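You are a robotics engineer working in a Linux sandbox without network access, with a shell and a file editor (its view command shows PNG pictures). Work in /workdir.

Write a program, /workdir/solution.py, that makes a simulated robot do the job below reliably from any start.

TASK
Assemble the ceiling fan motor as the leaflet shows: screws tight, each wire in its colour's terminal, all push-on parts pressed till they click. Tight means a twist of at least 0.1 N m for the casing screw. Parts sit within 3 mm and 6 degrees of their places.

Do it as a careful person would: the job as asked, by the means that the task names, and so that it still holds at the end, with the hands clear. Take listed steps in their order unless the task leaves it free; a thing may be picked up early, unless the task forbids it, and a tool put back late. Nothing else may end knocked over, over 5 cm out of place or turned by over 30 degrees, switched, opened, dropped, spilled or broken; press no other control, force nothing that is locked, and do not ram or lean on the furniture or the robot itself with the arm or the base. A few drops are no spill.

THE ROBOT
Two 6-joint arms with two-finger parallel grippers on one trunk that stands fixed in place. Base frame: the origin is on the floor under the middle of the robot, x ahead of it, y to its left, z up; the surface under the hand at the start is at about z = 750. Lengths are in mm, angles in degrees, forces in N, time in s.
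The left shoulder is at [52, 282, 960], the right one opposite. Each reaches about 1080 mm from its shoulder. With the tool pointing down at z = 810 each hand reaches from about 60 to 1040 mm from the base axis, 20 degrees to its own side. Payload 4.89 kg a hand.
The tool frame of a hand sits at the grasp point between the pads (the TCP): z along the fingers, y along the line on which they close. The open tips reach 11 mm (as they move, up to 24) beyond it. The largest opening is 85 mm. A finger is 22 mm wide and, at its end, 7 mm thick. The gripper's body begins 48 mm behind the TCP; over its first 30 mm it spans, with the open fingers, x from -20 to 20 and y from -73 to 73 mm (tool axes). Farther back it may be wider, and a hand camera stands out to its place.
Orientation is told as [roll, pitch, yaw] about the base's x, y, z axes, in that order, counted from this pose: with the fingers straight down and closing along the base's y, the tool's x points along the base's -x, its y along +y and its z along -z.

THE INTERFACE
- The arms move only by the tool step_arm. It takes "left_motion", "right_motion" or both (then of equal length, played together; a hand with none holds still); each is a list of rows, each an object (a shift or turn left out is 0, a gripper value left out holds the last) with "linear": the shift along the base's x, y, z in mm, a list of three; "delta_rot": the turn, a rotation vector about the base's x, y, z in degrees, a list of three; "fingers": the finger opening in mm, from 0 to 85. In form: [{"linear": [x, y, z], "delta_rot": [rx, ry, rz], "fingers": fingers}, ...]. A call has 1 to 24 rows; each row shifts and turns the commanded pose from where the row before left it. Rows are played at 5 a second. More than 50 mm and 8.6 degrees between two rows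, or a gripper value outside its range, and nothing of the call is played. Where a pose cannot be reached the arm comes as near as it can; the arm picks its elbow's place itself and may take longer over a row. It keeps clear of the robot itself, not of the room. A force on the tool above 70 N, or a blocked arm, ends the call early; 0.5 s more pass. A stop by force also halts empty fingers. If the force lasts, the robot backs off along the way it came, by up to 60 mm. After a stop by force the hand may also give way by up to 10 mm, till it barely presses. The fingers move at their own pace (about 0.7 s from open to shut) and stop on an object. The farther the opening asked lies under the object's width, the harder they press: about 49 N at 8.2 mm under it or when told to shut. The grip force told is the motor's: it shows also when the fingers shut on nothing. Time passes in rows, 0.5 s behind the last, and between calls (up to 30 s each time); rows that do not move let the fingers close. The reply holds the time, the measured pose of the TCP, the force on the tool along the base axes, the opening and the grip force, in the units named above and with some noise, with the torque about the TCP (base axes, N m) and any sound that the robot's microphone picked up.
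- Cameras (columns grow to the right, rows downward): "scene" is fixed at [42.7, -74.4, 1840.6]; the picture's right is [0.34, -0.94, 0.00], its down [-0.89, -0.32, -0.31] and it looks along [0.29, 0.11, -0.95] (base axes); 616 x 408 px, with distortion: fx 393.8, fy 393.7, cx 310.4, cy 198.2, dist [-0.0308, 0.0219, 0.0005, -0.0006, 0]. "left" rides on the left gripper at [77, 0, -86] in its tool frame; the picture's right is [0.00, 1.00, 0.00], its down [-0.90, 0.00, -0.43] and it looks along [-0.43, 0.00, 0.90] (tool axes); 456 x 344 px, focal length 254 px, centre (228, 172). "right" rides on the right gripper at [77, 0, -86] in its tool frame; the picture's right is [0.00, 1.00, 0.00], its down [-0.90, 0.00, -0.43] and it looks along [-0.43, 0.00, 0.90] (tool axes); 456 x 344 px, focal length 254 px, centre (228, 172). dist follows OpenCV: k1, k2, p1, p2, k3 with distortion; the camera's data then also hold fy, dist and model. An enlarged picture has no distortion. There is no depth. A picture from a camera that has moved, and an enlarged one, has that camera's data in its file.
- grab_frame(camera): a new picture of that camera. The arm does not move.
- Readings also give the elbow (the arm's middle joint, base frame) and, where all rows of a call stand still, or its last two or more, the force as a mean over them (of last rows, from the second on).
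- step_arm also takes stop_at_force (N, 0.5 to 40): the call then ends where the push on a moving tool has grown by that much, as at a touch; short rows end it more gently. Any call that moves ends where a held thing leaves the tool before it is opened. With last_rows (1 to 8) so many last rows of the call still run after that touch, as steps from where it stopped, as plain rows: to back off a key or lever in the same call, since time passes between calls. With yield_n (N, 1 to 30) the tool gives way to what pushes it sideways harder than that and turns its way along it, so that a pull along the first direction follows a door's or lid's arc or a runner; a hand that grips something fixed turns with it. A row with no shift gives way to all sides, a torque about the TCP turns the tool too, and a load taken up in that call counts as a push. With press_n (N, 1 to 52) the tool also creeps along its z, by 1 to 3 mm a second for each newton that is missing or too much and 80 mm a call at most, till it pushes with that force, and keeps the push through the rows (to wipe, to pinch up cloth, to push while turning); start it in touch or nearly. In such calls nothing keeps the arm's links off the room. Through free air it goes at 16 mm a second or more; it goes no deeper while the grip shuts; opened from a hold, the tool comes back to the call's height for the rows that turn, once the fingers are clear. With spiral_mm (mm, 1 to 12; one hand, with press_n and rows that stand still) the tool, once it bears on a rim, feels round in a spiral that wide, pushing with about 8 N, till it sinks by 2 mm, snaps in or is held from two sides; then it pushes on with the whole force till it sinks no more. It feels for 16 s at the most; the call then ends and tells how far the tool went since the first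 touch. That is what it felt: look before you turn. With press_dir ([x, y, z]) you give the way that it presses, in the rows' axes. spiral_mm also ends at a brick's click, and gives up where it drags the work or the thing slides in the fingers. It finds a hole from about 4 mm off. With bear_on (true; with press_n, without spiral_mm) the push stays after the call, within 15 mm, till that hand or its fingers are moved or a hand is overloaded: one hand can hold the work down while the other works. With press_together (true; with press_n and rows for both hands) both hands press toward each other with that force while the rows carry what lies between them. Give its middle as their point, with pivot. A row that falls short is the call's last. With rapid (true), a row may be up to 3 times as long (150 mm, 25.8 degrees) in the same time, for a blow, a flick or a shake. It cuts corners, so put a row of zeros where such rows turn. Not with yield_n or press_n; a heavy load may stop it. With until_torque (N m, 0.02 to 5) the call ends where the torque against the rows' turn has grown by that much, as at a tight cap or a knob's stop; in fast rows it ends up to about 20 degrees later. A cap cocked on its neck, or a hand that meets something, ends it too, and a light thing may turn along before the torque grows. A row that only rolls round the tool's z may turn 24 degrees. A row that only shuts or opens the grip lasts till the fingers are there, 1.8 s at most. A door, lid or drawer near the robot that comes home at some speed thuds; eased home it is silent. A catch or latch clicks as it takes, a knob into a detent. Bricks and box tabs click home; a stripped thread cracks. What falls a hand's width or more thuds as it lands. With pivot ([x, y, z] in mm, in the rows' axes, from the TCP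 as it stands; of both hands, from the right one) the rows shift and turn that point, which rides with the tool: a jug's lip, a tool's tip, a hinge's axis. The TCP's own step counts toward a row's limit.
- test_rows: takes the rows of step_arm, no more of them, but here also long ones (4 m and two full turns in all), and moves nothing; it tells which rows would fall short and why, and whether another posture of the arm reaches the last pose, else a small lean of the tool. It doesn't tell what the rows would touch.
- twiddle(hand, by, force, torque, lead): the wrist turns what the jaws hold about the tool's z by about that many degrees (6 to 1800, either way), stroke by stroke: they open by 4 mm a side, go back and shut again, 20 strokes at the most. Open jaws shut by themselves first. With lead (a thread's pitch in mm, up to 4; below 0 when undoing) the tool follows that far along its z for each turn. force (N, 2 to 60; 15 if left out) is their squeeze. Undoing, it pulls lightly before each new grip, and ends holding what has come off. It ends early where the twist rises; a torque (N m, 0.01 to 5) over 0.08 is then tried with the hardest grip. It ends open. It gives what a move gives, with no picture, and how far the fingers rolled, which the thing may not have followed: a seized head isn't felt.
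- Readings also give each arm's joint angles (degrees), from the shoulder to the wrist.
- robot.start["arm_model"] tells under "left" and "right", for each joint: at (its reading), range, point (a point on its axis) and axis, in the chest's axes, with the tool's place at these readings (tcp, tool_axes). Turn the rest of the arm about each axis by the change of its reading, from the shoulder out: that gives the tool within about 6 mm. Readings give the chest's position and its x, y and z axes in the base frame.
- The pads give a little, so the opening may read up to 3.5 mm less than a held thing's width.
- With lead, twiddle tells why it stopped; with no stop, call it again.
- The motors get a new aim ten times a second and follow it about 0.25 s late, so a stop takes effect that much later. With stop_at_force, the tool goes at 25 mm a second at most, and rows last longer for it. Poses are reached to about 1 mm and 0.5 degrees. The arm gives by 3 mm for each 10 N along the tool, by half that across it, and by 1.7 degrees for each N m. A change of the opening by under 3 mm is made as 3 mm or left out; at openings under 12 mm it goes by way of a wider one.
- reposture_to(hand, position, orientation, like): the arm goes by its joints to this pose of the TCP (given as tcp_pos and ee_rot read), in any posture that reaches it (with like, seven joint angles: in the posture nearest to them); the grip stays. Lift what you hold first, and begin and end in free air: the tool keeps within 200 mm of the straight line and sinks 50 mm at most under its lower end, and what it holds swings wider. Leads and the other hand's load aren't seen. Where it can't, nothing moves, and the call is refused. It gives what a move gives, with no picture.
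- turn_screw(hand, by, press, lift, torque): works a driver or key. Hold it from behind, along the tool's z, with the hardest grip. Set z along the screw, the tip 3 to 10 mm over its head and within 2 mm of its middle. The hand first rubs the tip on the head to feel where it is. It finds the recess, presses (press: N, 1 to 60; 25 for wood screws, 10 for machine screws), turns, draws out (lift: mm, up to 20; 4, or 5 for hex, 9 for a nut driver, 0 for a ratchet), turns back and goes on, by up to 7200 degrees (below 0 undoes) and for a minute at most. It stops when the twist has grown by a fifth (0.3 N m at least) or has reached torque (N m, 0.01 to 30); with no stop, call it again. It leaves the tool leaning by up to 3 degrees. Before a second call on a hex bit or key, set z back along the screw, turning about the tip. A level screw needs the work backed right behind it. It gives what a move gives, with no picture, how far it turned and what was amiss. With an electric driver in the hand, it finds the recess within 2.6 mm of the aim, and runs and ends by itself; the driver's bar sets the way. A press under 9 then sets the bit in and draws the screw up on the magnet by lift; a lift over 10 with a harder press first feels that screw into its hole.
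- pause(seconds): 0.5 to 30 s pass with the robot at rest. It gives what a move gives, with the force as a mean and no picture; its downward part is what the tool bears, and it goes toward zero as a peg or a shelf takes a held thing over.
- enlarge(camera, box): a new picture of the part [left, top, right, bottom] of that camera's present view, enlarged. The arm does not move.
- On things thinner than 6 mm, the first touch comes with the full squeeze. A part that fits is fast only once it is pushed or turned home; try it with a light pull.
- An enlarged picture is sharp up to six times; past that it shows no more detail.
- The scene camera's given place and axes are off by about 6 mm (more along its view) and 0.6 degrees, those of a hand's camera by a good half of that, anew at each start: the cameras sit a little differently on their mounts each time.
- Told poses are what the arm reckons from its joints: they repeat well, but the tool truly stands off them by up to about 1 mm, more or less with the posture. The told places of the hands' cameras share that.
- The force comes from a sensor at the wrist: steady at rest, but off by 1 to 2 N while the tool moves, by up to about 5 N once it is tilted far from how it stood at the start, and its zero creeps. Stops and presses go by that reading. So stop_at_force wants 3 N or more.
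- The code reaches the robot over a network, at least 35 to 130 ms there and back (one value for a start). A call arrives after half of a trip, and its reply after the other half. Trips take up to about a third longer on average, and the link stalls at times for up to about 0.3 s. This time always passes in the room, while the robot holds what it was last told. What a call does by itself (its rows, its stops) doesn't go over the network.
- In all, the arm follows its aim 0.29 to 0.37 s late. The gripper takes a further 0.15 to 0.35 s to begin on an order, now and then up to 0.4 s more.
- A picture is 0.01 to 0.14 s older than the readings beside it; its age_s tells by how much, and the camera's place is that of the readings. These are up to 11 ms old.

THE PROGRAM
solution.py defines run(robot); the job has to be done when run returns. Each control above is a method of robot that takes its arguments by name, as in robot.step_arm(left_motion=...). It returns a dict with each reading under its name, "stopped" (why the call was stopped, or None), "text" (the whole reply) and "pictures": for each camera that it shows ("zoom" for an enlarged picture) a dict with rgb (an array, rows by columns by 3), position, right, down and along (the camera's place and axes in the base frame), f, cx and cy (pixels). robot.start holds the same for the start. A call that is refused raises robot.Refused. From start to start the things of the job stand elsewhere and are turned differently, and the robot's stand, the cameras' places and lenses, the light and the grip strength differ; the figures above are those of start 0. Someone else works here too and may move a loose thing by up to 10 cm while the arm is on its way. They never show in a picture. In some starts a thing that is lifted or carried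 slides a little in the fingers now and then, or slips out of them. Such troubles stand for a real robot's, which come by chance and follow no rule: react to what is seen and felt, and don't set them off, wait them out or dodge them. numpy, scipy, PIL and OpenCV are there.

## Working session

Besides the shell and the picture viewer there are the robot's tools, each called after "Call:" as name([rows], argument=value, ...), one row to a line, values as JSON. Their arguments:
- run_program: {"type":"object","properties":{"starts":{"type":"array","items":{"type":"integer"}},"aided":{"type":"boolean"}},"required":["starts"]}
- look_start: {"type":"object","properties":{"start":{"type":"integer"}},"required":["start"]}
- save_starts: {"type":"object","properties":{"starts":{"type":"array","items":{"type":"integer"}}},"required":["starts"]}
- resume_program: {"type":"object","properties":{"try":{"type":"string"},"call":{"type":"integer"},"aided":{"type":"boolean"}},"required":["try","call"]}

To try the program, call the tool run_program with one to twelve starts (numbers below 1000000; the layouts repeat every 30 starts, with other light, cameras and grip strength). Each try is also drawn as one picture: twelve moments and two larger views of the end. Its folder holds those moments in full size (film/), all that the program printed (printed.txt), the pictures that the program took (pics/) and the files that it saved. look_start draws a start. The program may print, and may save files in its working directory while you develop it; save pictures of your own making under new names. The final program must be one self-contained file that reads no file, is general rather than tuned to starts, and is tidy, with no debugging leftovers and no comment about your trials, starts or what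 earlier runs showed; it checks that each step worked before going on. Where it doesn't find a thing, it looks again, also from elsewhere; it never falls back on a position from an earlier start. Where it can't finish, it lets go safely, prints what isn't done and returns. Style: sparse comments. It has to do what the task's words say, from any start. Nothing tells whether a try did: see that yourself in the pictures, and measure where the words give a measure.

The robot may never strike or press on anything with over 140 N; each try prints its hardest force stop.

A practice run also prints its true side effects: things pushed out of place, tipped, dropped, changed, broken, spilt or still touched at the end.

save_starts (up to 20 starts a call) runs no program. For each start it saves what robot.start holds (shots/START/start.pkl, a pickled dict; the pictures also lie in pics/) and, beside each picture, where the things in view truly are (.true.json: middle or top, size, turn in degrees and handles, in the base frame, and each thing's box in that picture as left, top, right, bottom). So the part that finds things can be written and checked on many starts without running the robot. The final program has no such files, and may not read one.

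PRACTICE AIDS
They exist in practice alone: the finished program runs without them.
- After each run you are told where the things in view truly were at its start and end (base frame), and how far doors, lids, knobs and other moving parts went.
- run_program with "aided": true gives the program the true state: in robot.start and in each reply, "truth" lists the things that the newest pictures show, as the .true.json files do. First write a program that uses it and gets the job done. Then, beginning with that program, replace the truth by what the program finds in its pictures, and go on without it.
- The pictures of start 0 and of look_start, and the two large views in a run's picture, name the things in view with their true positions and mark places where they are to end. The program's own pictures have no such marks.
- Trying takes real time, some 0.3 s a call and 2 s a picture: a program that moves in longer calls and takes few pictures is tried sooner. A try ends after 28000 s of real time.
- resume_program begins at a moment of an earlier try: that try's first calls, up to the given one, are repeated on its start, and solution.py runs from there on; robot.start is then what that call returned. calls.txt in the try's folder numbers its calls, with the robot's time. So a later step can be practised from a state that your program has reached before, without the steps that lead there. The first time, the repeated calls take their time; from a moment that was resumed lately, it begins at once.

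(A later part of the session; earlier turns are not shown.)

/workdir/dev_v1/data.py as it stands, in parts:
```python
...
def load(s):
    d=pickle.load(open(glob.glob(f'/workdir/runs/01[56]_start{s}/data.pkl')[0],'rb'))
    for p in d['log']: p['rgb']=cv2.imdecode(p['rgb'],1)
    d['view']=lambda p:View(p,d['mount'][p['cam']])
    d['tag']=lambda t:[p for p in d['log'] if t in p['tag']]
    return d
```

Call:
run_program(starts=[10,11,12,13,14,15,16,17,18,19])

```text
start 10: the program ran to its end; ended at 2289 s after 1016 calls; force stops 0; side effects: none; picture: runs/032_start10/film.png
truly, at the start (base frame, mm): fan rotor middle [474.0, -255.0, 773.0], turned -90.0 degrees; wound stator middle [304.0, -245.0, 828.0], turned -70.0 degrees; brass spacer middle [278.0, 377.0, 770.0], turned 4.0 degrees; upper fan casing middle [441.0, 293.0, 784.0], turned -159.0 degrees; stop collar middle [264.0, 110.0, 775.0], turned -90.0 degrees; red-sealed bearing middle [264.0, 305.0, 775.0], turned -90.0 degrees; blue-sealed bearing middle [264.0, 235.0, 775.0], turned -90.0 degrees; casing screw middle [210.0, 155.0, 766.0], turned 91.0 degrees; casing screw middle [216.0, 120.0, 766.0], turned 8.0 degrees; nylon terminal holder middle [253.0, -108.0, 771.0], turned -78.0 degrees; running capacitor middle [232.0, -390.0, 775.0], turned -56.0 degrees; red wire tail middle [424.0, -370.0, 798.0], turned -90.0 degrees; blue wire tail middle [334.0, -370.0, 798.0], turned -90.0 degrees; black wire tail middle [379.0, -370.0, 798.0], turned -90.0 degrees; rubber shaft cap middle [552.0, -403.0, 770.0], turned 45.0 degrees; fan leaflet middle [723.0, -46.0, 883.0], turned -98.0 degrees
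truly, at the end (base frame, mm): fan rotor middle [415.0, -41.0, 785.0], turned -60.0 degrees; wound stator middle [416.0, -41.0, 829.0], turned -73.0 degrees; brass spacer middle [416.0, -41.0, 805.0], turned -7.0 degrees; upper fan casing middle [416.0, -41.0, 811.0], turned 148.0 degrees; stop collar middle [416.0, -41.0, 841.0], turned -93.0 degrees; red-sealed bearing middle [416.0, -41.0, 772.0], turned -91.0 degrees; blue-sealed bearing middle [416.0, -41.0, 831.0], turned -92.0 degrees; casing screw middle [370.0, -115.0, 790.0], turned 91.0 degrees; casing screw middle [503.0, -44.0, 790.0], turned -133.0 degrees; casing screw middle [375.0, 35.0, 790.0], turned 3.0 degrees; nylon terminal holder middle [416.0, -34.0, 856.0], turned -91.0 degrees; running capacitor middle [417.0, -7.0, 872.0], turned 11.0 degrees; red wire tail middle [400.0, -71.0, 887.0], turned -92.0 degrees; blue wire tail middle [416.0, -72.0, 887.0], turned -91.0 degrees; black wire tail middle [432.0, -72.0, 887.0], turned -92.0 degrees; rubber shaft cap middle [416.0, -41.0, 886.0], turned 132.0 degrees

start 11: the program ran to its end; ended at 599 s after 384 calls; force stops 0; side effects: none; picture: runs/032_start11/film.png
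truly, at the start (base frame, mm): fan rotor middle [624.0, -255.0, 773.0], turned -90.0 degrees; wound stator middle [454.0, -245.0, 828.0], turned -70.0 degrees; brass spacer middle [368.0, 381.0, 770.0], turned 82.0 degrees; upper fan casing middle [589.0, 235.0, 784.0], turned -65.0 degrees; stop collar middle [414.0, 110.0, 775.0], turned -90.0 degrees; red-sealed bearing middle [414.0, 305.0, 775.0], turned -90.0 degrees; blue-sealed bearing middle [414.0, 235.0, 775.0], turned -90.0 degrees; casing screw middle [368.0, -29.0, 766.0], turned 29.0 degrees; casing screw middle [352.0, 196.0, 754.0], turned 138.0 degrees; casing screw middle [345.0, -243.0, 754.0], turned -158.0 degrees; nylon terminal holder middle [403.0, -108.0, 771.0], turned -78.0 degrees; running capacitor middle [435.0, -351.0, 775.0], turned -149.0 degrees; red wire tail middle [574.0, -370.0, 798.0], turned -90.0 degrees; blue wire tail middle [484.0, -370.0, 798.0], turned -90.0 degrees; black wire tail middle [529.0, -370.0, 798.0], turned -90.0 degrees; rubber shaft cap middle [725.0, -364.0, 770.0], turned -8.0 degrees
truly, at the end (base frame, mm): wound stator middle [564.0, -40.0, 829.0], turned -70.0 degrees; upper fan casing middle [564.0, -40.0, 811.0], turned -90.0 degrees; stop collar middle [414.0, 110.0, 775.0], turned -90.0 degrees; blue-sealed bearing middle [564.0, -40.0, 831.0], turned -91.0 degrees; casing screw middle [368.0, -29.0, 766.0], turned 29.0 degrees; casing screw middle [352.0, 196.0, 754.0], turned 138.0 degrees; casing screw middle [345.0, -243.0, 754.0], turned -158.0 degrees; nylon terminal holder middle [403.0, -108.0, 771.0], turned -78.0 degrees; running capacitor middle [435.0, -351.0, 775.0], turned -149.0 degrees; red wire tail middle [574.0, -370.0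, 798.0], turned -90.0 degrees; blue wire tail middle [484.0, -370.0, 798.0], turned -90.0 degrees; black wire tail middle [529.0, -370.0, 798.0], turned -90.0 degrees; rubber shaft cap middle [725.0, -364.0, 770.0], turned -8.0 degrees
FAILED 7 screw Stuck('a finger met something beside the screw')

start 12: the program ran to its end; ended at 2110 s after 913 calls; force stops 0; side effects: none; picture: runs/032_start12/film.png
truly, at the start (base frame, mm): fan rotor middle [502.0, -259.0, 773.0], turned 10.0 degrees; wound stator middle [285.0, -248.0, 824.0], turned -159.0 degrees; brass spacer middle [311.0, 382.0, 770.0], turned 115.0 degrees; upper fan casing middle [493.0, 286.0, 784.0], turned -102.0 degrees; stop collar middle [314.0, 110.0, 775.0], turned -90.0 degrees; red-sealed bearing middle [314.0, 305.0, 775.0], turned -90.0 degrees; blue-sealed bearing middle [314.0, 235.0, 775.0], turned -90.0 degrees; casing screw middle [260.0, 267.0, 765.0], turned -175.0 degrees; casing screw middle [343.0, 18.0, 766.0], turned -84.0 degrees; casing screw middle [372.0, 75.0, 766.0], turned 169.0 degrees; nylon terminal holder middle [303.0, -108.0, 771.0], turned -78.0 degrees; running capacitor middle [276.0, -359.0, 776.0], turned 28.0 degrees; red wire tail middle [474.0, -370.0, 798.0], turned -90.0 degrees; blue wire tail middle [384.0, -370.0, 798.0], turned -90.0 degrees; black wire tail middle [429.0, -370.0, 798.0], turned -90.0 degrees; rubber shaft cap middle [611.0, -108.0, 770.0], turned -159.0 degrees
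truly, at the end (base frame, mm): fan rotor middle [467.0, -41.0, 785.0], turned -20.0 degrees; wound stator middle [466.0, -40.0, 829.0], turned -72.0 degrees; brass spacer middle [466.0, -40.0, 805.0], turned 105.0 degrees; upper fan casing middle [466.0, -40.0, 811.0], turned -91.0 degrees; stop collar middle [466.0, -40.0, 841.0], turned -121.0 degrees; red-sealed bearing middle [467.0, -40.0, 772.0], turned -90.0 degrees; blue-sealed bearing middle [466.0, -40.0, 831.0], turned -90.0 degrees; casing screw middle [424.0, 36.0, 790.0], turned -167.0 degrees; casing screw middle [554.0, -42.0, 790.0], turned -156.0 degrees; casing screw middle [422.0, -115.0, 790.0], turned 98.0 degrees; nylon terminal holder middle [467.0, -33.0, 856.0], turned -92.0 degrees; running capacitor middle [468.0, -7.0, 873.0], turned 41.0 degrees; red wire tail middle [450.0, -70.0, 887.0], turned -90.0 degrees; blue wire tail middle [466.0, -71.0, 887.0], turned -90.0 degrees; black wire tail middle [482.0, -71.0, 887.0], turned -91.0 degrees; rubber shaft cap middle [466.0, -40.0, 886.0], turned -70.0 degrees

start 13: the program ran to its end; ended at 433 s after 285 calls; force stops 0; side effects: none; picture: runs/032_start13/film.png
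truly, at the start (base frame, mm): fan rotor middle [574.0, -105.0, 773.0], turned -90.0 degrees; wound stator middle [404.0, -95.0, 828.0], turned -70.0 degrees; brass spacer middle [296.0, 137.0, 763.0], turned -101.0 degrees; upper fan casing middle [561.0, 474.0, 784.0], turned 74.0 degrees; stop collar middle [364.0, 260.0, 775.0], turned -90.0 degrees; red-sealed bearing middle [364.0, 455.0, 775.0], turned -90.0 degrees; blue-sealed bearing middle [364.0, 385.0, 775.0], turned -90.0 degrees; casing screw middle [478.0, 314.0, 766.0], turned -123.0 degrees; casing screw middle [294.0, 380.0, 754.0], turned 152.0 degrees; casing screw middle [534.0, 231.0, 766.0], turned 23.0 degrees; nylon terminal holder middle [353.0, 42.0, 771.0], turned -78.0 degrees; running capacitor middle [340.0, -206.0, 775.0], turned -68.0 degrees; red wire tail middle [524.0, -220.0, 798.0], turned -90.0 degrees; blue wire tail middle [434.0, -220.0, 798.0], turned -90.0 degrees; black wire tail middle [479.0, -220.0, 798.0], turned -90.0 degrees; rubber shaft cap middle [645.0, -228.0, 770.0], turned 57.0 degrees
truly, at the end (base frame, mm): fan rotor middle [513.0, 109.0, 785.0], turned -60.0 degrees; wound stator middle [514.0, 110.0, 829.0], turned -70.0 degrees; brass spacer middle [296.0, 137.0, 763.0], turned -101.0 degrees; upper fan casing middle [561.0, 474.0, 784.0], turned 74.0 degrees; stop collar middle [364.0, 260.0, 775.0], turned -90.0 degrees; blue-sealed bearing middle [364.0, 385.0, 775.0], turned -90.0 degrees; casing screw middle [478.0, 314.0, 766.0], turned -123.0 degrees; casing screw middle [294.0, 380.0, 754.0], turned 152.0 degrees; casing screw middle [534.0, 231.0, 766.0], turned 23.0 degrees; nylon terminal holder middle [353.0, 42.0, 771.0], turned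 -78.0 degrees; running capacitor middle [340.0, -206.0, 775.0], turned -68.0 degrees; red wire tail middle [524.0, -220.0, 798.0], turned -90.0 degrees; blue wire tail middle [434.0, -220.0, 798.0], turned -90.0 degrees; black wire tail middle [479.0, -220.0, 798.0], turned -90.0 degrees; rubber shaft cap middle [645.0, -228.0, 770.0], turned 57.0 degrees
FAILED 4 spacer Stuck('there is no way to grip the spacer')

start 14: the program ran to its end; ended at 2055 s after 942 calls; force stops 0; side effects: none; picture: runs/032_start14/film.png
truly, at the start (base frame, mm): fan rotor middle [474.0, -255.0, 773.0], turned -90.0 degrees; wound stator middle [304.0, -245.0, 828.0], turned -70.0 degrees; brass spacer middle [186.0, 230.0, 761.0], turned -92.0 degrees; upper fan casing middle [462.0, 334.0, 784.0], turned 43.0 degrees; stop collar middle [264.0, 110.0, 775.0], turned -90.0 degrees; red-sealed bearing middle [264.0, 305.0, 775.0], turned -90.0 degrees; blue-sealed bearing middle [264.0, 235.0, 775.0], turned -90.0 degrees; casing screw middle [275.0, -24.0, 766.0], turned -132.0 degrees; casing screw middle [231.0, 167.0, 766.0], turned -157.0 degrees; nylon terminal holder middle [253.0, -108.0, 771.0], turned -78.0 degrees; running capacitor middle [339.0, -399.0, 776.0], turned 61.0 degrees; red wire tail middle [424.0, -370.0, 798.0], turned -90.0 degrees; blue wire tail middle [334.0, -370.0, 798.0], turned -90.0 degrees; black wire tail middle [379.0, -370.0, 798.0], turned -90.0 degrees; rubber shaft cap middle [552.0, -365.0, 770.0], turned 167.0 degrees; red screwdriver middle [379.0, -445.0, 777.0], turned -180.0 degrees
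truly, at the end (base frame, mm): wound stator middle [416.0, -41.0, 829.0], turned -71.0 degrees; upper fan casing middle [416.0, -41.0, 811.0], turned 29.0 degrees; blue-sealed bearing middle [416.0, -41.0, 831.0], turned -91.0 degrees; nylon terminal holder middle [416.0, -34.0, 856.0], turned -91.0 degrees; running capacitor middle [339.0, -399.0, 776.0], turned 61.0 degrees; red wire tail middle [424.0, -370.0, 798.0], turned -90.0 degrees; blue wire tail middle [334.0, -370.0, 798.0], turned -90.0 degrees; black wire tail middle [379.0, -370.0, 799.0], turned -90.0 degrees; rubber shaft cap middle [552.0, -365.0, 770.0], turned 167.0 degrees
FAILED 18 capacitor Stuck('a finger met something beside the capacitor')

start 15: the program ran to its end; ended at 609 s after 477 calls; force stops 0; side effects: none; picture: runs/032_start15/film.png
truly, at the start (base frame, mm): fan rotor middle [640.0, -232.0, 771.0], turned 76.0 degrees; wound stator middle [354.0, -95.0, 828.0], turned -70.0 degrees; brass spacer middle [323.0, 518.0, 770.0], turned -35.0 degrees; upper fan casing middle [489.0, 385.0, 784.0], turned -65.0 degrees; stop collar middle [314.0, 260.0, 775.0], turned -90.0 degrees; red-sealed bearing middle [314.0, 455.0, 775.0], turned -90.0 degrees; blue-sealed bearing middle [314.0, 385.0, 775.0], turned -90.0 degrees; casing screw middle [273.0, 291.0, 766.0], turned 116.0 degrees; nylon terminal holder middle [326.0, 51.0, 771.0], turned -88.0 degrees; running capacitor middle [268.0, -213.0, 775.0], turned 70.0 degrees; red wire tail middle [474.0, -220.0, 798.0], turned -90.0 degrees; blue wire tail middle [384.0, -220.0, 798.0], turned -90.0 degrees; black wire tail middle [429.0, -220.0, 798.0], turned -90.0 degrees; rubber shaft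 cap middle [587.0, 45.0, 770.0], turned -86.0 degrees; red screwdriver middle [429.0, -295.0, 777.0], turned -180.0 degrees; fan leaflet middle [767.0, 126.0, 883.0], turned -90.0 degrees
truly, at the end (base frame, mm): fan rotor middle [470.0, 109.0, 788.0], turned 76.0 degrees; wound stator middle [354.0, -95.0, 828.0], turned -70.0 degrees; brass spacer middle [323.0, 518.0, 770.0], turned -35.0 degrees; upper fan casing middle [489.0, 385.0, 784.0], turned -65.0 degrees; stop collar middle [314.0, 260.0, 775.0], turned -90.0 degrees; red-sealed bearing middle [464.0, 110.0, 772.0], turned -90.0 degrees; blue-sealed bearing middle [314.0, 385.0, 775.0], turned -90.0 degrees; casing screw middle [273.0, 432.0, 766.0], turned 171.0 degrees; casing screw middle [273.0, 291.0, 766.0], turned 116.0 degrees; nylon terminal holder middle [326.0, 51.0, 771.0], turned -88.0 degrees; running capacitor middle [269.0, -210.0, 775.0], turned 72.0 degrees; red wire tail middle [474.0, -220.0, 798.0], turned -90.0 degrees; blue wire tail middle [384.0, -220.0, 798.0], turned -90.0 degrees; black wire tail middle [429.0, -220.0, 798.0], turned -90.0 degrees; rubber shaft cap middle [587.0, 45.0, 770.0], turned -86.0 degrees
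FAILED 2 rotor Stuck('a finger met something beside the rotor')

start 16: the program ran to its end; ended at 813 s after 479 calls; force stops 0; side effects: none; picture: runs/032_start16/film.png
truly, at the start (base frame, mm): fan rotor middle [624.0, -205.0, 773.0], turned -90.0 degrees; wound stator middle [454.0, -195.0, 828.0], turned -70.0 degrees; brass spacer middle [347.0, 139.0, 758.0], turned 168.0 degrees; upper fan casing middle [602.0, 356.0, 784.0], turned -94.0 degrees; stop collar middle [414.0, 160.0, 775.0], turned -90.0 degrees; red-sealed bearing middle [414.0, 355.0, 775.0], turned -90.0 degrees; blue-sealed bearing middle [414.0, 285.0, 775.0], turned -90.0 degrees; casing screw middle [349.0, -3.0, 754.0], turned 32.0 degrees; casing screw middle [348.0, -209.0, 754.0], turned 100.0 degrees; casing screw middle [342.0, -116.0, 754.0], turned 164.0 degrees; nylon terminal holder middle [403.0, -58.0, 771.0], turned -78.0 degrees; running capacitor middle [381.0, -372.0, 775.0], turned 161.0 degrees; red wire tail middle [574.0, -320.0, 798.0], turned -90.0 degrees; blue wire tail middle [484.0, -320.0, 798.0], turned -90.0 degrees; black wire tail middle [529.0, -320.0, 798.0], turned -90.0 degrees; rubber shaft cap middle [689.0, -90.0, 770.0], turned 117.0 degrees
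truly, at the end (base frame, mm): wound stator middle [565.0, 9.0, 829.0], turned -72.0 degrees; upper fan casing middle [565.0, 9.0, 811.0], turned -92.0 degrees; stop collar middle [414.0, 160.0, 775.0], turned -90.0 degrees; blue-sealed bearing middle [565.0, 9.0, 831.0], turned -91.0 degrees; casing screw middle [349.0, -3.0, 754.0], turned 32.0 degrees; casing screw middle [652.0, 8.0, 796.0], turned -150.0 degrees; nylon terminal holder middle [403.0, -58.0, 771.0], turned -78.0 degrees; running capacitor middle [381.0, -372.0, 775.0], turned 161.0 degrees; red wire tail middle [574.0, -320.0, 798.0], turned -90.0 degrees; rubber shaft cap middle [689.0, -90.0, 770.0], turned 117.0 degrees
FAILED 7 screw Stuck('the screw hole is not where it should be')

start 17: the program ran to its end; ended at 537 s after 397 calls; force stops 0; side effects: none; picture: runs/032_start17/film.png
truly, at the start (base frame, mm): fan rotor middle [474.0, -205.0, 773.0], turned -90.0 degrees; wound stator middle [304.0, -195.0, 828.0], turned -70.0 degrees; brass spacer middle [188.0, 381.0, 761.0], turned -89.0 degrees; upper fan casing middle [494.0, 355.0, 784.0], turned -8.0 degrees; stop collar middle [264.0, 160.0, 775.0], turned -90.0 degrees; red-sealed bearing middle [264.0, 355.0, 775.0], turned -90.0 degrees; blue-sealed bearing middle [264.0, 285.0, 775.0], turned -90.0 degrees; casing screw middle [281.0, 197.0, 766.0], turned 94.0 degrees; casing screw middle [261.0, 128.0, 766.0], turned -139.0 degrees; nylon terminal holder middle [246.0, -39.0, 771.0], turned 146.0 degrees; running capacitor middle [241.0, -329.0, 776.0], turned 3.0 degrees; red wire tail middle [424.0, -320.0, 798.0], turned -90.0 degrees; blue wire tail middle [334.0, -320.0, 798.0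], turned -90.0 degrees; rubber shaft cap middle [522.0, -406.0, 770.0], turned -86.0 degrees; fan leaflet middle [721.0, 8.0, 883.0], turned -89.0 degrees; red screwdriver middle [379.0, -395.0, 777.0], turned -180.0 degrees
truly, at the end (base frame, mm): fan rotor middle [414.0, 10.0, 785.0], turned -60.0 degrees; wound stator middle [414.0, 10.0, 829.0], turned -71.0 degrees; brass spacer middle [188.0, 381.0, 761.0], turned -89.0 degrees; upper fan casing middle [494.0, 355.0, 784.0], turned -8.0 degrees; stop collar middle [264.0, 160.0, 775.0], turned -90.0 degrees; blue-sealed bearing middle [264.0, 285.0, 775.0], turned -90.0 degrees; casing screw middle [281.0, 197.0, 766.0], turned 94.0 degrees; casing screw middle [261.0, 128.0, 766.0], turned -139.0 degrees; nylon terminal holder middle [246.0, -39.0, 771.0], turned 146.0 degrees; running capacitor middle [241.0, -329.0, 776.0], turned 3.0 degrees; red wire tail middle [424.0, -320.0, 798.0], turned -90.0 degrees; blue wire tail middle [334.0, -320.0, 798.0], turned -90.0 degrees; rubber shaft cap middle [522.0, -406.0, 770.0], turned -86.0 degrees
FAILED 4 spacer Stuck('the spacer is not to be found')

start 18: the program ran to its end; ended at 530 s after 379 calls; force stops 0; side effects: none; picture: runs/032_start18/film.png
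truly, at the start (base frame, mm): fan rotor middle [474.0, -205.0, 773.0], turned -90.0 degrees; wound stator middle [237.0, -188.0, 824.0], turned -100.0 degrees; brass spacer middle [196.0, 335.0, 758.0], turned 66.0 degrees; upper fan casing middle [454.0, 251.0, 784.0], turned -12.0 degrees; stop collar middle [264.0, 160.0, 775.0], turned -90.0 degrees; red-sealed bearing middle [264.0, 355.0, 775.0], turned -90.0 degrees; blue-sealed bearing middle [264.0, 285.0, 775.0], turned -90.0 degrees; nylon terminal holder middle [229.0, -22.0, 771.0], turned -163.0 degrees; running capacitor middle [286.0, -346.0, 776.0], turned -162.0 degrees; red wire tail middle [424.0, -320.0, 798.0], turned -90.0 degrees; blue wire tail middle [334.0, -320.0, 798.0], turned -90.0 degrees; black wire tail middle [379.0, -320.0, 798.0], turned -90.0 degrees; rubber shaft cap middle [577.0, -307.0, 770.0], turned 132.0 degrees; fan leaflet middle [735.0, 41.0, 883.0], turned -87.0 degrees; lower fan casing middle [414.0, 10.0, 777.0], turned -90.0 degrees; fan job board middle [394.0, 10.0, 763.0], turned -90.0 degrees
truly, at the end (base frame, mm): fan rotor middle [414.0, 9.0, 785.0], turned -60.0 degrees; wound stator middle [414.0, 9.0, 829.0], turned 169.0 degrees; upper fan casing middle [454.0, 251.0, 784.0], turned -12.0 degrees; stop collar middle [264.0, 160.0, 775.0], turned -90.0 degrees; blue-sealed bearing middle [264.0, 285.0, 775.0], turned -90.0 degrees; nylon terminal holder middle [229.0, -22.0, 771.0], turned -163.0 degrees; running capacitor middle [286.0, -346.0, 776.0], turned -162.0 degrees; red wire tail middle [424.0, -320.0, 798.0], turned -90.0 degrees; blue wire tail middle [334.0, -320.0, 798.0], turned -90.0 degrees; black wire tail middle [379.0,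 -320.0, 798.0], turned -90.0 degrees; rubber shaft cap middle [577.0, -307.0, 770.0], turned 132.0 degrees
FAILED 4 spacer Stuck('there is no way to grip the spacer')

start 19: the program ran to its end; ended at 500 s after 343 calls; force stops 0; side effects: none; picture: runs/032_start19/film.png
truly, at the start (base frame, mm): fan rotor middle [581.0, -180.0, 773.0], turned -179.0 degrees; wound stator middle [404.0, -195.0, 828.0], turned -70.0 degrees; brass spacer middle [316.0, 219.0, 770.0], turned -65.0 degrees; upper fan casing middle [539.0, 285.0, 784.0], turned -65.0 degrees; stop collar middle [364.0, 160.0, 775.0], turned -90.0 degrees; red-sealed bearing middle [364.0, 355.0, 775.0], turned -90.0 degrees; blue-sealed bearing middle [364.0, 285.0, 775.0], turned -90.0 degrees; casing screw middle [348.0, 198.0, 766.0], turned 176.0 degrees; nylon terminal holder middle [304.0, -39.0, 770.0], turned -95.0 degrees; running capacitor middle [343.0, -333.0, 775.0], turned -130.0 degrees; red wire tail middle [524.0, -320.0, 798.0], turned -90.0 degrees; blue wire tail middle [434.0, -320.0, 798.0], turned -90.0 degrees; black wire tail middle [479.0, -320.0, 798.0], turned -90.0 degrees; rubber shaft cap middle [666.0, -334.0, 770.0], turned -92.0 degrees; lower fan casing middle [514.0, 10.0, 777.0], turned -90.0 degrees; fan job board middle [494.0, 10.0, 763.0], turned -90.0 degrees
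truly, at the end (base frame, mm): wound stator middle [515.0, 10.0, 829.0], turned -70.0 degrees; upper fan casing middle [515.0, 9.0, 811.0], turned -90.0 degrees; stop collar middle [364.0, 160.0, 775.0], turned -90.0 degrees; blue-sealed bearing middle [515.0, 9.0, 831.0], turned -90.0 degrees; casing screw middle [297.0, 399.0, 754.0], turned 150.0 degrees; casing screw middle [315.0, 328.0, 764.0], turned -89.0 degrees; casing screw middle [348.0, 198.0, 766.0], turned 176.0 degrees; nylon terminal holder middle [304.0, -39.0, 770.0], turned -95.0 degrees; running capacitor middle [343.0, -333.0, 775.0], turned -130.0 degrees; red wire tail middle [524.0, -320.0, 798.0], turned -90.0 degrees; blue wire tail middle [434.0, -320.0, 798.0], turned -90.0 degrees; black wire tail middle [479.0, -320.0, 798.0], turned -90.0 degrees; rubber shaft cap middle [666.0, -334.0, 770.0], turned -92.0 degrees
FAILED 7 screw Stuck('there is no way to grip the screw')
```

```bash
cd /workdir && for s in 10 11 12 13 14 15 16 17 18 19; do echo "== $s"; grep "TROUBLE\|FAILED\|NOT HOME" runs/032_start$s/log.txt | cut -c1-130; done; cat dev/ll.sh dev/mv.py dev/vv.py
```

```text
== 10
#514 t1064 TROUBLE Miss('a screw does not tighten')
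#575 t1334 TROUBLE Refused('row 1 steps farther than a row can; nothing moved')
== 11
#280 t438 TROUBLE Trouble('a finger met something beside the screw')
#300 t469 TROUBLE Trouble('a finger met something beside the screw')
#320 t500 TROUBLE Trouble('a finger met something beside the screw')
#340 t531 TROUBLE Trouble('a finger met something beside the screw')
#360 t562 TROUBLE Trouble('a finger met something beside the screw')
#380 t594 TROUBLE Trouble('a finger met something beside the screw')
#380 t594 FAILED Stuck('a finger met something beside the screw')
== 12
#608 t1597 TROUBLE Trouble('the screwdriver slipped out')
#629 t1637 TROUBLE Trouble('a finger met something beside the screwdriver')
== 13
#185 t287 TROUBLE Trouble('the fingers missed the spacer')
#205 t317 TROUBLE Trouble('the fingers missed the spacer')
#216 t333 TROUBLE Trouble('there is no way to grip the spacer')
#250 t380 TROUBLE Trouble('the fingers missed the spacer')
#270 t411 TROUBLE Trouble('the fingers missed the spacer')
#281 t426 TROUBLE Trouble('there is no way to grip the spacer')
#281 t426 FAILED Stuck('there is no way to grip the spacer')
== 14
#315 t462 TROUBLE Trouble('the fingers missed the screw')
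#581 t1132 TROUBLE Miss('a screw does not tighten')
#849 t1929 TROUBLE Trouble('a finger met something beside the capacitor')
#867 t1952 TROUBLE Trouble('a finger met something beside the capacitor')
#884 t1976 TROUBLE Trouble('a finger met something beside the capacitor')
#902 t2000 TROUBLE Trouble('a finger met something beside the capacitor')
#920 t2025 TROUBLE Trouble('a finger met something beside the capacitor')
#938 t2050 TROUBLE Trouble('a finger met something beside the capacitor')
#938 t2050 FAILED Stuck('a finger met something beside the capacitor')
== 15
#145 t221 NOT HOME <469.6,109.3,795.7 t2.2 b89 y-0.1>
#280 t382 TROUBLE Trouble('a finger met something beside the rotor')
#297 t400 TROUBLE Trouble('a finger met something beside the rotor')
#365 t479 TROUBLE Trouble('a finger met something beside the rotor')
#383 t499 TROUBLE Trouble('a finger met something beside the rotor')
#446 t577 TROUBLE Trouble('a finger met something beside the rotor')
#473 t604 TROUBLE Trouble('a finger met something beside the rotor')
#473 t604 FAILED Stuck('a finger met something beside the rotor')
== 16
#320 t508 NOT HOME <651.0,11.6,799.7 t1.1 b-151 y0.1>
#382 t637 TROUBLE Miss('the screw does not go in')
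#390 t653 TROUBLE Miss('the screw hole is not where it should be')
#396 t658 TROUBLE Miss('the screw hole is not where it should be')
#408 t682 TROUBLE Miss('the screw hole is not where it should be')
#449 t764 TROUBLE Miss('the screw does not go in')
#469 t790 TROUBLE Miss('the screw hole is not where it should be')
#469 t790 FAILED Stuck('the screw hole is not where it should be')
== 17
#393 t532 FAILED Stuck('the spacer is not to be found')
== 18
#320 t463 TROUBLE Trouble('the fingers missed the spacer')
#331 t475 TROUBLE Trouble('there is no way to grip the spacer')
#342 t487 TROUBLE Trouble('there is no way to grip the spacer')
#353 t499 TROUBLE Trouble('there is no way to grip the spacer')
#364 t511 TROUBLE Trouble('there is no way to grip the spacer')
#375 t524 TROUBLE Trouble('there is no way to grip the spacer')
#375 t524 FAILED Stuck('there is no way to grip the spacer')
== 19
#277 t396 TROUBLE Trouble('there is no way to grip the screw')
#291 t421 TROUBLE Trouble('there is no way to grip the screw')
#303 t439 TROUBLE Trouble('there is no way to grip the screw')
#315 t456 TROUBLE Trouble('there is no way to grip the screw')
#327 t474 TROUBLE Trouble('there is no way to grip the screw')
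#339 t492 TROUBLE Trouble('there is no way to grip the screw')
#339 t492 FAILED Stuck('there is no way to grip the screw')
#!/bin/bash
# ll.sh RUN_START first last [width]: log slice
d=$(printf "/workdir/runs/%03d_start%s" ${1%_*} ${1#*_})
awk -v a=$2 -v b=$3 '{n=$1; sub("#","",n); if (n ~ /^[0-9]+$/) cur=n+0; if (cur>=a && cur<=b) print}' $d/log.txt | grep -v CHECKPOINT | cut -c1-${4:-170}
import sys,glob
from PIL import Image
# mv.py RUN scale cols start:call ...
r=int(sys.argv[1]); sc=float(sys.argv[2]); cols=int(sys.argv[3]); ims=[]
for a in sys.argv[4:]:
    s,c=a.split(':'); ims+=[Image.open(f) for f in sorted(glob.glob(f'/workdir/runs/{r:03d}_start{s}/v{int(c):04d}_*.jpg'))]
w,h=int(457*sc),int(345*sc)
M=Image.new('RGB',(w*cols,h*((len(ims)+cols-1)//cols)))
for k,i in enumerate(ims): M.paste(i.resize((w,h),Image.LANCZOS),((k%cols)*w,(k//cols)*h))
M.save('/workdir/m.png')
import sys,glob
from PIL import Image
# vv.py RUN_START first last [cols scale]
r,s=sys.argv[1].split('_'); d=f'/workdir/runs/{int(r):03d}_start{s}'
fs=[f for f in sorted(glob.glob(d+'/v*.jpg')) if int(sys.argv[2])<=int(f.split('/')[-1][1:5])<=int(sys.argv[3])]
cols=int(sys.argv[4]) if len(sys.argv)>4 else 4; sc=float(sys.argv[5]) if len(sys.argv)>5 else 1
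ims=[Image.open(f) for f in fs]; w,h=int(457*sc),int(345*sc)
M=Image.new('RGB',(w*cols,h*((len(ims)+cols-1)//cols)))
for k,i in enumerate(ims): M.paste(i.resize((w,h),Image.LANCZOS),((k%cols)*w,(k//cols)*h))
M.save('/workdir/m.png'); print(len(ims))
```

Call:
save_starts(starts=[10,11,12,13,14,15,16,17,18,19])

```text
shots/10: start.pkl, pics/000_scene.true.json, pics/000_right.true.json, pics/000_left.true.json
shots/11: start.pkl, pics/000_scene.true.json, pics/000_right.true.json, pics/000_left.true.json
shots/12: start.pkl, pics/000_scene.true.json, pics/000_right.true.json, pics/000_left.true.json
shots/13: start.pkl, pics/000_scene.true.json, pics/000_right.true.json, pics/000_left.true.json
shots/14: start.pkl, pics/000_scene.true.json, pics/000_right.true.json, pics/000_left.true.json
shots/15: start.pkl, pics/000_scene.true.json, pics/000_right.true.json, pics/000_left.true.json
shots/16: start.pkl, pics/000_scene.true.json, pics/000_right.true.json, pics/000_left.true.json
shots/17: start.pkl, pics/000_scene.true.json, pics/000_right.true.json, pics/000_left.true.json
shots/18: start.pkl, pics/000_scene.true.json, pics/000_right.true.json, pics/000_left.true.json
shots/19: start.pkl, pics/000_scene.true.json, pics/000_right.true.json, pics/000_left.true.json
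```

```bash
cd /workdir && echo 11; dev/ll.sh 32_11 255 300 150 | grep -v " test "; echo 13; dev/ll.sh 32_13 160 216 150 | grep -v " test "
```

```text
11
  255 L1  p[564.1,-39.6,879.4] r[0.2,-0.1,-0.3] F[0.1,-1.1,1.2] op43.7 g0 
  256 L1  f=22 p[564.1,-39.6,879.3] r[0.2,0.0,-0.3] F[0.0,-1.1,1.1] op21.6 g0 
  257 L11 stop_at_force=5.0 p[564.3,-40.4,861.9] r[0.2,0.0,-0.3] F[0.3,-0.1,2.2] op21.6 g0 TOUCH
  258 L4 press_n=15 p[564.3,-40.6,861.7] r[0.2,0.0,-0.4] F[-2.2,1.8,14.3] op22.1 g1 
  259 L4 press_n=28 p[564.5,-41.2,861.4] r[0.2,-0.1,-0.3] F[-5.0,3.6,28.9] op22.3 g4 
  260 L4 press_n=40 p[564.3,-41.5,860.7] r[0.1,-0.2,-0.4] F[-7.7,4.3,41.1] op20.4 g5 heard: snap
  261 L4 press_n=2 p[563.8,-40.9,860.8] r[0.0,0.0,-0.5] F[-0.3,-0.6,1.5] op22.1 g0 
#261 t406 thumb 1 0.63 -0.47
  262 L1  p[564.4,-40.0,878.8] r[0.0,-0.1,-0.5] F[-0.1,-1.0,0.6] op22.1 g0 
#262 t407 STEP 7 screw
  264 L2  p[563.6,-40.0,928.5] r[0.0,0.0,-0.5] F[-0.3,-0.3,0.6] op22.1 g0 
  265 L16  f=85 p[651.6,27.1,881.5] r[0.1,-0.1,90.1] F[0.0,-1.3,0.9] op85.2 g0 
  267 L6  f=85 p[651.4,-37.8,865.3] r[0.1,-0.1,90.0] F[0.5,-1.3,1.5] op85.2 g0 
#268 t414 measure screw hole <651.2,-40.5,792.6 t0.0 b-0 y-0.1> <651.5,-41.6,795.1 t1.9 b-99 y-0.1> 0.60
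  269 L19  p[429.9,360.6,1440.8] r[-0.3,-0.1,0.1] F[0.4,-0.5,0.6] op85.2 g0 
  271 R23  f=85 p[417.7,-250.1,862.3] r[0.0,0.1,0.1] F[-0.3,0.3,0.3] op85.2 g0 
  273 R6  f=85 p[354.1,-249.0,845.0] r[-0.1,0.1,0.1] F[0.4,0.4,0.0] op85.2 g0 
#274 t426 inspect screw right <345.5,-243.7,754.4 t81.1 b-65 y-70.5> 0.62
#275 t426 pick screw right <341.5,-235.3,775.6 t180.0 b0 y115.4> 5.70 12.50 31.49
  276 R10  f=12 p[341.9,-234.9,795.3] r[-0.1,-0.3,-64.5] F[0.5,0.5,0.4] op12.0 g0 
  277 R2  p[342.2,-235.0,793.2] r[0.0,0.3,-65.0] F[0.0,0.4,0.3] op12.0 g0 
  278 R2  p[341.9,-234.5,793.2] r[0.4,-0.3,-64.5] F[0.4,0.3,0.3] op12.0 g0 
  279 R11 stop_at_force=4 p[341.5,-234.6,780.1] r[0.1,0.1,-64.5] F[0.7,0.3,0.5] op12.0 g0 TOUCH
  280 R1  p[341.2,-234.4,793.1] r[0.1,0.1,-64.5] F[0.4,0.5,-0.6] op12.0 g0 
#280 t438 TROUBLE Trouble('a finger met something beside the screw')
  282 R1  p[341.3,-234.6,837.5] r[0.1,0.1,-64.5] F[0.6,0.9,-0.9] op12.0 g0 
  283 R24  f=85 p[651.4,27.6,881.1] r[-0.2,0.1,89.9] F[-0.2,0.3,-0.1] op85.2 g0 
  284 R1  p[651.4,27.5,881.3] r[-0.2,0.0,89.8] F[-0.3,0.3,-0.3] op85.2 g0 
  286 R6  f=85 p[652.2,-36.4,865.1] r[-0.2,0.0,89.8] F[0.1,0.9,0.2] op85.2 g0 
#287 t448 measure screw hole <651.2,-40.5,792.6 t0.0 b-0 y-0.1> <651.1,-41.1,793.4 t2.0 b-96 y-0.1> 0.80
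  289 R2  p[652.0,-36.7,915.5] r[-0.2,0.0,89.8] F[0.7,0.7,-0.5] op85.2 g0 
  290 R17  f=85 p[413.9,-243.1,843.6] r[0.3,0.0,0.1] F[0.3,0.6,0.0] op85.2 g0 
  292 R6  f=85 p[348.7,-242.8,827.6] r[-0.2,-0.1,0.1] F[0.0,0.4,-0.1] op85.2 g0 
#293 t456 inspect screw right <345.2,-243.6,753.9 t84.0 b-64 y-68.4> 0.68
#294 t456 pick screw right <341.1,-235.1,775.6 t180.0 b0 y115.6> 5.70 12.50 30.29
  295 R1  p[348.8,-242.8,829.7] r[-0.2,-0.1,0.1] F[0.5,0.8,-0.3] op85.2 g0 
  296 R11  f=12 p[341.5,-234.9,795.4] r[-0.1,0.0,-64.5] F[0.5,0.3,-0.1] op12.0 g0 
  297 R2  p[341.1,-235.1,792.0] r[0.0,0.0,-64.5] F[0.3,0.2,0.2] op12.0 g0 
  298 R2  p[341.6,-234.3,792.6] r[0.0,0.0,-64.5] F[-0.4,-0.1,-0.1] op12.0 g0 
  299 R11 stop_at_force=4 p[341.8,-234.2,780.3] r[0.0,0.0,-64.5] F[0.2,0.2,0.2] op12.0 g0 TOUCH
  300 R1  p[340.8,-234.6,792.2] r[0.5,0.0,-64.0] F[-0.2,0.5,-0.7] op12.0 g0 
#300 t469 TROUBLE Trouble('a finger met something beside the screw')
13
  160 R6  f=85 p[648.0,-227.4,843.8] r[0.1,0.0,0.1] F[-0.4,0.3,0.4] op85.2 g0 
#161 t254 inspect spacer right <642.0,-227.8,775.2 t90.3 b170 y171.5> 0.47
  162 R8  f=85 p[637.4,-160.6,1040.7] r[-0.1,13.9,-0.2] F[-0.7,-0.1,0.3] op85.2 g0 
#165 t258 spot spacer (([131.0,-339.0] 0.79) ([93.0,-421.0] 0.43))
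  167 R10  f=85 p[713.1,-229.3,859.5] r[0.4,0.2,-0.2] F[-0.4,0.1,0.1] op85.2 g0 
  169 R6  f=85 p[648.8,-229.2,844.0] r[0.0,-0.1,0.3] F[-0.3,0.3,-0.1] op85.2 g0 
#170 t264 inspect spacer right <641.8,-227.8,775.2 t90.1 b169 y169.5> 0.46
  172 R1  p[648.6,-229.1,850.2] r[0.0,-0.1,0.3] F[-0.6,0.1,-0.1] op85.2 g0 
  173 R6  f=85 p[675.3,-311.3,862.7] r[-0.1,-0.1,-0.2] F[-0.8,0.1,-0.1] op85.2 g0 
  175 R6  f=85 p[609.7,-310.4,846.8] r[-0.1,-0.1,-0.2] F[-0.6,0.3,0.0] op85.2 g0 
#176 t271 inspect spacer right <604.5,-319.5,779.4 t96.1 b90 y91.1> 0.57
#177 t271 pick spacer right <604.6,-329.9,797.6 t180.0 b0 y90.1> 22.80 34.80 3.00
  178 R13  f=35 p[605.1,-329.9,827.8] r[0.0,0.2,-89.5] F[-0.2,0.3,0.1] op35.1 g0 
  179 R2  p[604.2,-330.4,822.9] r[0.0,0.2,-90.0] F[-0.1,0.3,0.4] op35.1 g0 
  180 R2  p[605.0,-329.8,823.0] r[0.0,0.2,-90.0] F[-0.3,0.4,0.4] op35.1 g0 
  181 R13 stop_at_force=4 p[604.5,-329.2,797.8] r[-0.1,-0.2,-90.0] F[-0.5,0.4,0.6] op35.1 g0 
  182 R1  f=0 p[604.4,-329.2,797.8] r[-0.1,-0.2,-90.0] F[-0.6,0.5,0.5] op0.0 g39 
  183 R1  p[604.4,-329.2,797.8] r[-0.1,-0.2,-90.0] F[-0.4,0.6,0.5] op0.0 g39 
  184 R1  f=35 p[604.4,-329.2,797.8] r[-0.1,-0.2,-90.0] F[-0.4,0.6,0.6] op34.8 g0 
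  185 R1  p[604.1,-330.7,822.7] r[-0.1,-0.2,-90.0] F[-0.2,-0.1,0.2] op34.8 g0 
#185 t287 TROUBLE Trouble('the fingers missed the spacer')
  187 R1  p[604.3,-330.4,835.6] r[-0.1,-0.2,-90.0] F[-0.5,0.4,-0.2] op34.8 g0 
  188 R19  f=85 p[581.6,108.8,971.6] r[0.2,-0.3,0.2] F[-1.1,0.1,-0.2] op85.2 g0 
  190 R6  f=85 p[517.6,109.7,955.5] r[0.0,0.1,-0.4] F[-0.5,0.0,0.1] op85.2 g0 
#191 t296 measure shaft <514.1,109.7,889.8 t0.0 b0 y0.0> <514.4,109.7,889.1 t1.7 b5 y0.0> 0.74
  193 R19  f=85 p[672.7,-319.1,867.7] r[-0.2,-0.1,0.2] F[-0.3,0.8,0.2] op85.2 g0 
  195 R6  f=85 p[607.8,-319.9,850.7] r[0.3,0.2,0.1] F[-0.8,0.5,0.0] op85.2 g0 
#196 t302 inspect spacer right <609.8,-319.5,795.9 t86.6 b-90 y-89.8> 0.69
#197 t302 pick spacer right <609.8,-319.5,813.1 t180.0 b0 y-179.8> 18.27 30.27 108.01
  198 R2  f=30 p[609.6,-319.5,840.1] r[0.0,0.0,0.0] F[-1.2,0.0,0.2] op30.0 g0 
  199 R2  p[609.6,-319.5,839.1] r[0.0,0.0,0.0] F[-0.9,-0.1,0.3] op30.0 g0 
  200 R2  p[609.6,-319.5,839.1] r[0.0,0.0,0.6] F[-1.0,-0.1,0.4] op30.0 g0 
  201 R14 stop_at_force=4 p[609.8,-320.0,813.1] r[0.0,0.0,0.1] F[-0.6,0.0,0.0] op30.0 g0 
  202 R1  f=0 p[609.7,-320.0,813.1] r[0.0,0.0,0.1] F[-0.6,0.0,-0.4] op0.0 g42 
  203 R1  p[609.8,-320.0,813.1] r[0.0,0.0,0.1] F[-0.4,0.2,-0.2] op0.0 g42 
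  204 R1  f=30 p[609.7,-320.0,813.1] r[0.0,0.0,0.1] F[-0.5,0.0,0.0] op30.0 g0 
  205 R1  p[610.7,-319.4,839.6] r[0.0,0.0,0.1] F[-0.5,0.5,-0.2] op30.0 g0 
#205 t317 TROUBLE Trouble('the fingers missed the spacer')
  207 R1  p[610.2,-319.6,848.0] r[0.0,0.0,0.1] F[-1.0,0.6,0.0] op30.0 g0 
  208 R18  f=85 p[582.0,109.8,971.3] r[0.0,0.0,0.1] F[-0.6,-0.1,0.1] op85.2 g0 
  210 R6  f=85 p[517.3,109.2,955.9] r[0.0,0.0,0.1] F[-0.7,0.1,0.4] op85.2 g0 
#211 t326 measure shaft <514.4,109.7,889.8 t0.0 b0 y0.0> <514.1,109.6,889.1 t0.7 b-158 y0.0> 0.74
  213 R19  f=85 p[677.1,-319.6,883.3] r[0.0,0.0,0.1] F[-0.9,0.8,0.0] op85.2 g0 
  215 R6  f=85 p[613.4,-318.9,868.0] r[0.0,0.0,-0.4] F[-0.6,0.4,0.4] op85.2 g0 
#216 t333 inspect spacer right <615.9,-322.0,751.1 t93.1 b90 y90.1> 0.66
#216 t333 TROUBLE Trouble('there is no way to grip the spacer')
```

```bash
cd /workdir && for s in 11 13 14 15 16 17 18 19; do echo "== $s $(grep ' casing <' runs/032_start$s/log.txt | head -1| cut -c1-120)"; done; grep "inspect\|spot" runs/032_start17/log.txt | cut -c1-150 | tail -32
```

```text
== 11 #54 t63 casing <564.0,-40.0,773.6 t0.6 b-63 y0.1> 0.76 [564.1,-40.1,773.2] [-0.4,-0.4,-0.0]
== 13 #54 t67 casing <514.1,110.0,774.0 t0.4 b-12 y0.0> 0.73 [514.4,109.9,773.2] [0.1,0.2,0.4]
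== 14 #54 t60 casing <413.7,-40.4,773.2 t0.2 b-106 y0.1> 0.81 [413.9,-40.2,772.8] [-0.3,-0.0,-0.0]
== 15 #54 t63 casing <464.0,110.1,774.0 t0.5 b4 y-0.1> 0.77 [464.5,110.2,773.6] [0.2,-0.2,0.6]
== 16 #54 t64 casing <563.9,10.0,773.9 t0.3 b-89 y0.1> 0.81 [564.2,10.0,773.5] [-0.4,-0.6,0.1]
== 17 #54 t62 casing <413.5,9.8,773.5 t0.5 b-43 y0.2> 0.79 [413.9,9.6,773.0] [-0.3,-0.9,0.6]
== 18 #54 t66 casing <413.9,10.1,773.9 t0.3 b-56 y0.0> 0.79 [414.3,10.1,773.3] [-0.8,0.0,0.3]
== 19 #54 t59 casing <513.8,10.6,774.5 t0.3 b-45 y0.1> 0.81 [514.3,10.5,774.1] [0.5,0.1,1.0]
#65 t104 inspect red bearing right <263.6,354.5,779.5 t0.1 b-146 y-0.0> 0.93
#100 t152 inspect rotor right <474.4,-205.2,782.9 t0.0 b-29 y0.0> 0.91
#132 t191 inspect stator right <304.3,-195.1,790.6 t0.0 b-157 y0.0> 0.78
#171 t234 spot spacer (([-124.0,-204.0] 0.51) ([-159.0,90.0] 0.39))
#177 t245 inspect spacer right <293.8,-205.5,779.2 t89.3 b46 y46.4> 0.33
#184 t258 inspect spacer left <255.1,94.8,752.3 t1.6 b-8 y-0.0> 0.40
#190 t271 inspect spacer right <346.1,-150.5,752.4 t92.8 b49 y48.8> 0.17
#196 t279 inspect spacer right <518.1,-406.6,777.5 t89.9 b-179 y-178.9> 0.38
#203 t292 inspect spacer left <253.5,95.1,756.1 t0.5 b119 y0.0> 0.38
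#220 t307 spot spacer (([-220.0,366.0] 0.65) ([-148.0,342.0] 0.50))
#235 t315 spot spacer (([15.0,115.0] 0.44) ([-141.0,169.0] 0.41))
#240 t324 inspect spacer left <414.1,110.1,765.2 t89.0 b-90 y-91.1> 0.51
#246 t330 inspect spacer left <263.2,163.2,779.5 t1.4 b166 y-0.0> 0.47
#252 t343 inspect spacer right <290.8,-198.5,777.3 t91.3 b-169 y-170.4> 0.24
#258 t353 inspect spacer right <264.4,354.6,754.1 t1.5 b-143 y0.0> 0.44
#265 t369 inspect spacer left <254.0,95.8,751.2 t1.8 b-86 y-0.0> 0.39
#282 t384 spot spacer (([-191.0,-13.0] 0.50) ([-142.0,274.0] 0.47))
#287 t390 inspect spacer right <223.6,-8.5,772.9 t90.1 b-34 y-35.1> 0.40
#291 t394 spot spacer (([-160.0,85.0] 0.48) ([-162.0,5.0] 0.47))
#298 t407 inspect spacer left <253.3,94.8,755.0 t0.7 b16 y0.0> 0.39
#304 t413 inspect spacer left <254.6,14.2,753.1 t1.7 b-24 y-0.0> 0.40
#310 t418 inspect spacer left <254.8,54.7,752.3 t3.0 b-31 y-0.0> 0.42
#327 t436 inspect spacer right <264.3,280.2,777.8 t91.8 b39 y34.0> 0.33
#334 t452 inspect spacer left <260.0,161.9,772.5 t89.6 b-176 y-170.7> 0.48
#351 t466 spot spacer (([-173.0,-44.0] 0.67) ([-146.0,147.0] 0.61))
#356 t472 inspect spacer right <237.4,-35.8,776.7 t3.2 b-100 y0.0> 0.40
#360 t476 spot spacer (([-159.0,81.0] 0.50) ([-158.0,-4.0] 0.42))
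#367 t489 inspect spacer left <253.5,95.5,752.5 t1.4 b-15 y-0.0> 0.37
#374 t503 inspect spacer right <255.0,17.8,751.3 t2.1 b-99 y-0.0> 0.27
#381 t518 inspect spacer left <255.0,54.8,752.5 t1.6 b38 y0.0> 0.40
#387 t524 inspect spacer left <264.8,163.1,755.7 t1.0 b136 y-0.0> 0.48
#393 t532 inspect spacer left <493.4,356.9,791.3 t0.9 b-58 y0.0> 0.49
```

```bash
cd /workdir && python3 dev/mv.py 32 0.9 4 11:274 11:293 13:176 13:196 && cp m.png m1.png && python3 - <<'E'
import json,glob
for s in (11,13,14,15,16,17,18,19):
    seen={}
    for f in glob.glob(f'shots/{s}/pics/*.true.json'):
        d=json.load(open(f))
        for t in (d if isinstance(d,list) else d.get('things',d.get('truth',[]))):
            if any(k in t['name'] for k in('spacer','casing screw','capacitor')): seen[(t['name'],tuple(t['centre']))]=(t['foot_top_z'],t['tilt'],t['yaw'])
    print(s,seen)
E
```

```text
11 {('brass spacer', (368.0, 381.0, 770.0)): ([762.0, 779.0], 0, 82.0), ('casing screw', (368.0, -29.0, 766.0)): ([759.0, 773.0], 79, 29.0), ('casing screw', (352.0, 196.0, 754.0)): ([746.0, 762.0], 79, 138.0), ('casing screw', (345.0, -243.0, 754.0)): ([746.0, 762.0], 79, -158.0), ('running capacitor', (435.0, -351.0, 775.0)): ([762.0, 789.0], 90, -149.0)}
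13 {('brass spacer', (296.0, 137.0, 763.0)): ([750.0, 777.0], 36, -101.0), ('casing screw', (478.0, 314.0, 766.0)): ([759.0, 773.0], 79, -123.0), ('casing screw', (294.0, 380.0, 754.0)): ([746.0, 762.0], 79, 152.0), ('casing screw', (534.0, 231.0, 766.0)): ([759.0, 773.0], 79, 23.0), ('running capacitor', (340.0, -206.0, 775.0)): ([762.0, 789.0], 90, -68.0)}
14 {('brass spacer', (186.0, 230.0, 761.0)): ([747.0, 776.0], 90, -92.0), ('casing screw', (275.0, -24.0, 766.0)): ([758.0, 774.0], 79, -132.0), ('casing screw', (231.0, 167.0, 766.0)): ([758.0, 774.0], 79, -157.0), ('running capacitor', (339.0, -399.0, 776.0)): ([761.0, 790.0], 90, 61.0)}
15 {('brass spacer', (323.0, 518.0, 770.0)): ([762.0, 779.0], 0, -35.0), ('casing screw', (273.0, 291.0, 766.0)): ([758.0, 774.0], 79, 116.0), ('running capacitor', (268.0, -213.0, 775.0)): ([762.0, 789.0], 90, 70.0)}
16 {('brass spacer', (347.0, 139.0, 758.0)): ([750.0, 767.0], 0, 168.0), ('casing screw', (349.0, -3.0, 754.0)): ([746.0, 762.0], 79, 32.0), ('casing screw', (348.0, -209.0, 754.0)): ([745.0, 763.0], 79, 100.0), ('casing screw', (342.0, -116.0, 754.0)): ([746.0, 762.0], 79, 164.0), ('running capacitor', (381.0, -372.0, 775.0)): ([762.0, 789.0], 90, 161.0)}
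17 {('brass spacer', (188.0, 381.0, 761.0)): ([747.0, 776.0], 90, -89.0), ('casing screw', (281.0, 197.0, 766.0)): ([758.0, 774.0], 79, 94.0), ('casing screw', (261.0, 128.0, 766.0)): ([758.0, 774.0], 79, -139.0), ('running capacitor', (241.0, -329.0, 776.0)): ([757.0, 794.0], 90, 3.0)}
18 {('brass spacer', (196.0, 335.0, 758.0)): ([750.0, 767.0], 0, 66.0), ('running capacitor', (286.0, -346.0, 776.0)): ([759.0, 792.0], 90, -162.0)}
19 {('brass spacer', (316.0, 219.0, 770.0)): ([762.0, 779.0], 0, -65.0), ('casing screw', (348.0, 198.0, 766.0)): ([758.0, 774.0], 79, 176.0), ('running capacitor', (343.0, -333.0, 775.0)): ([762.0, 789.0], 90, -130.0)}
```

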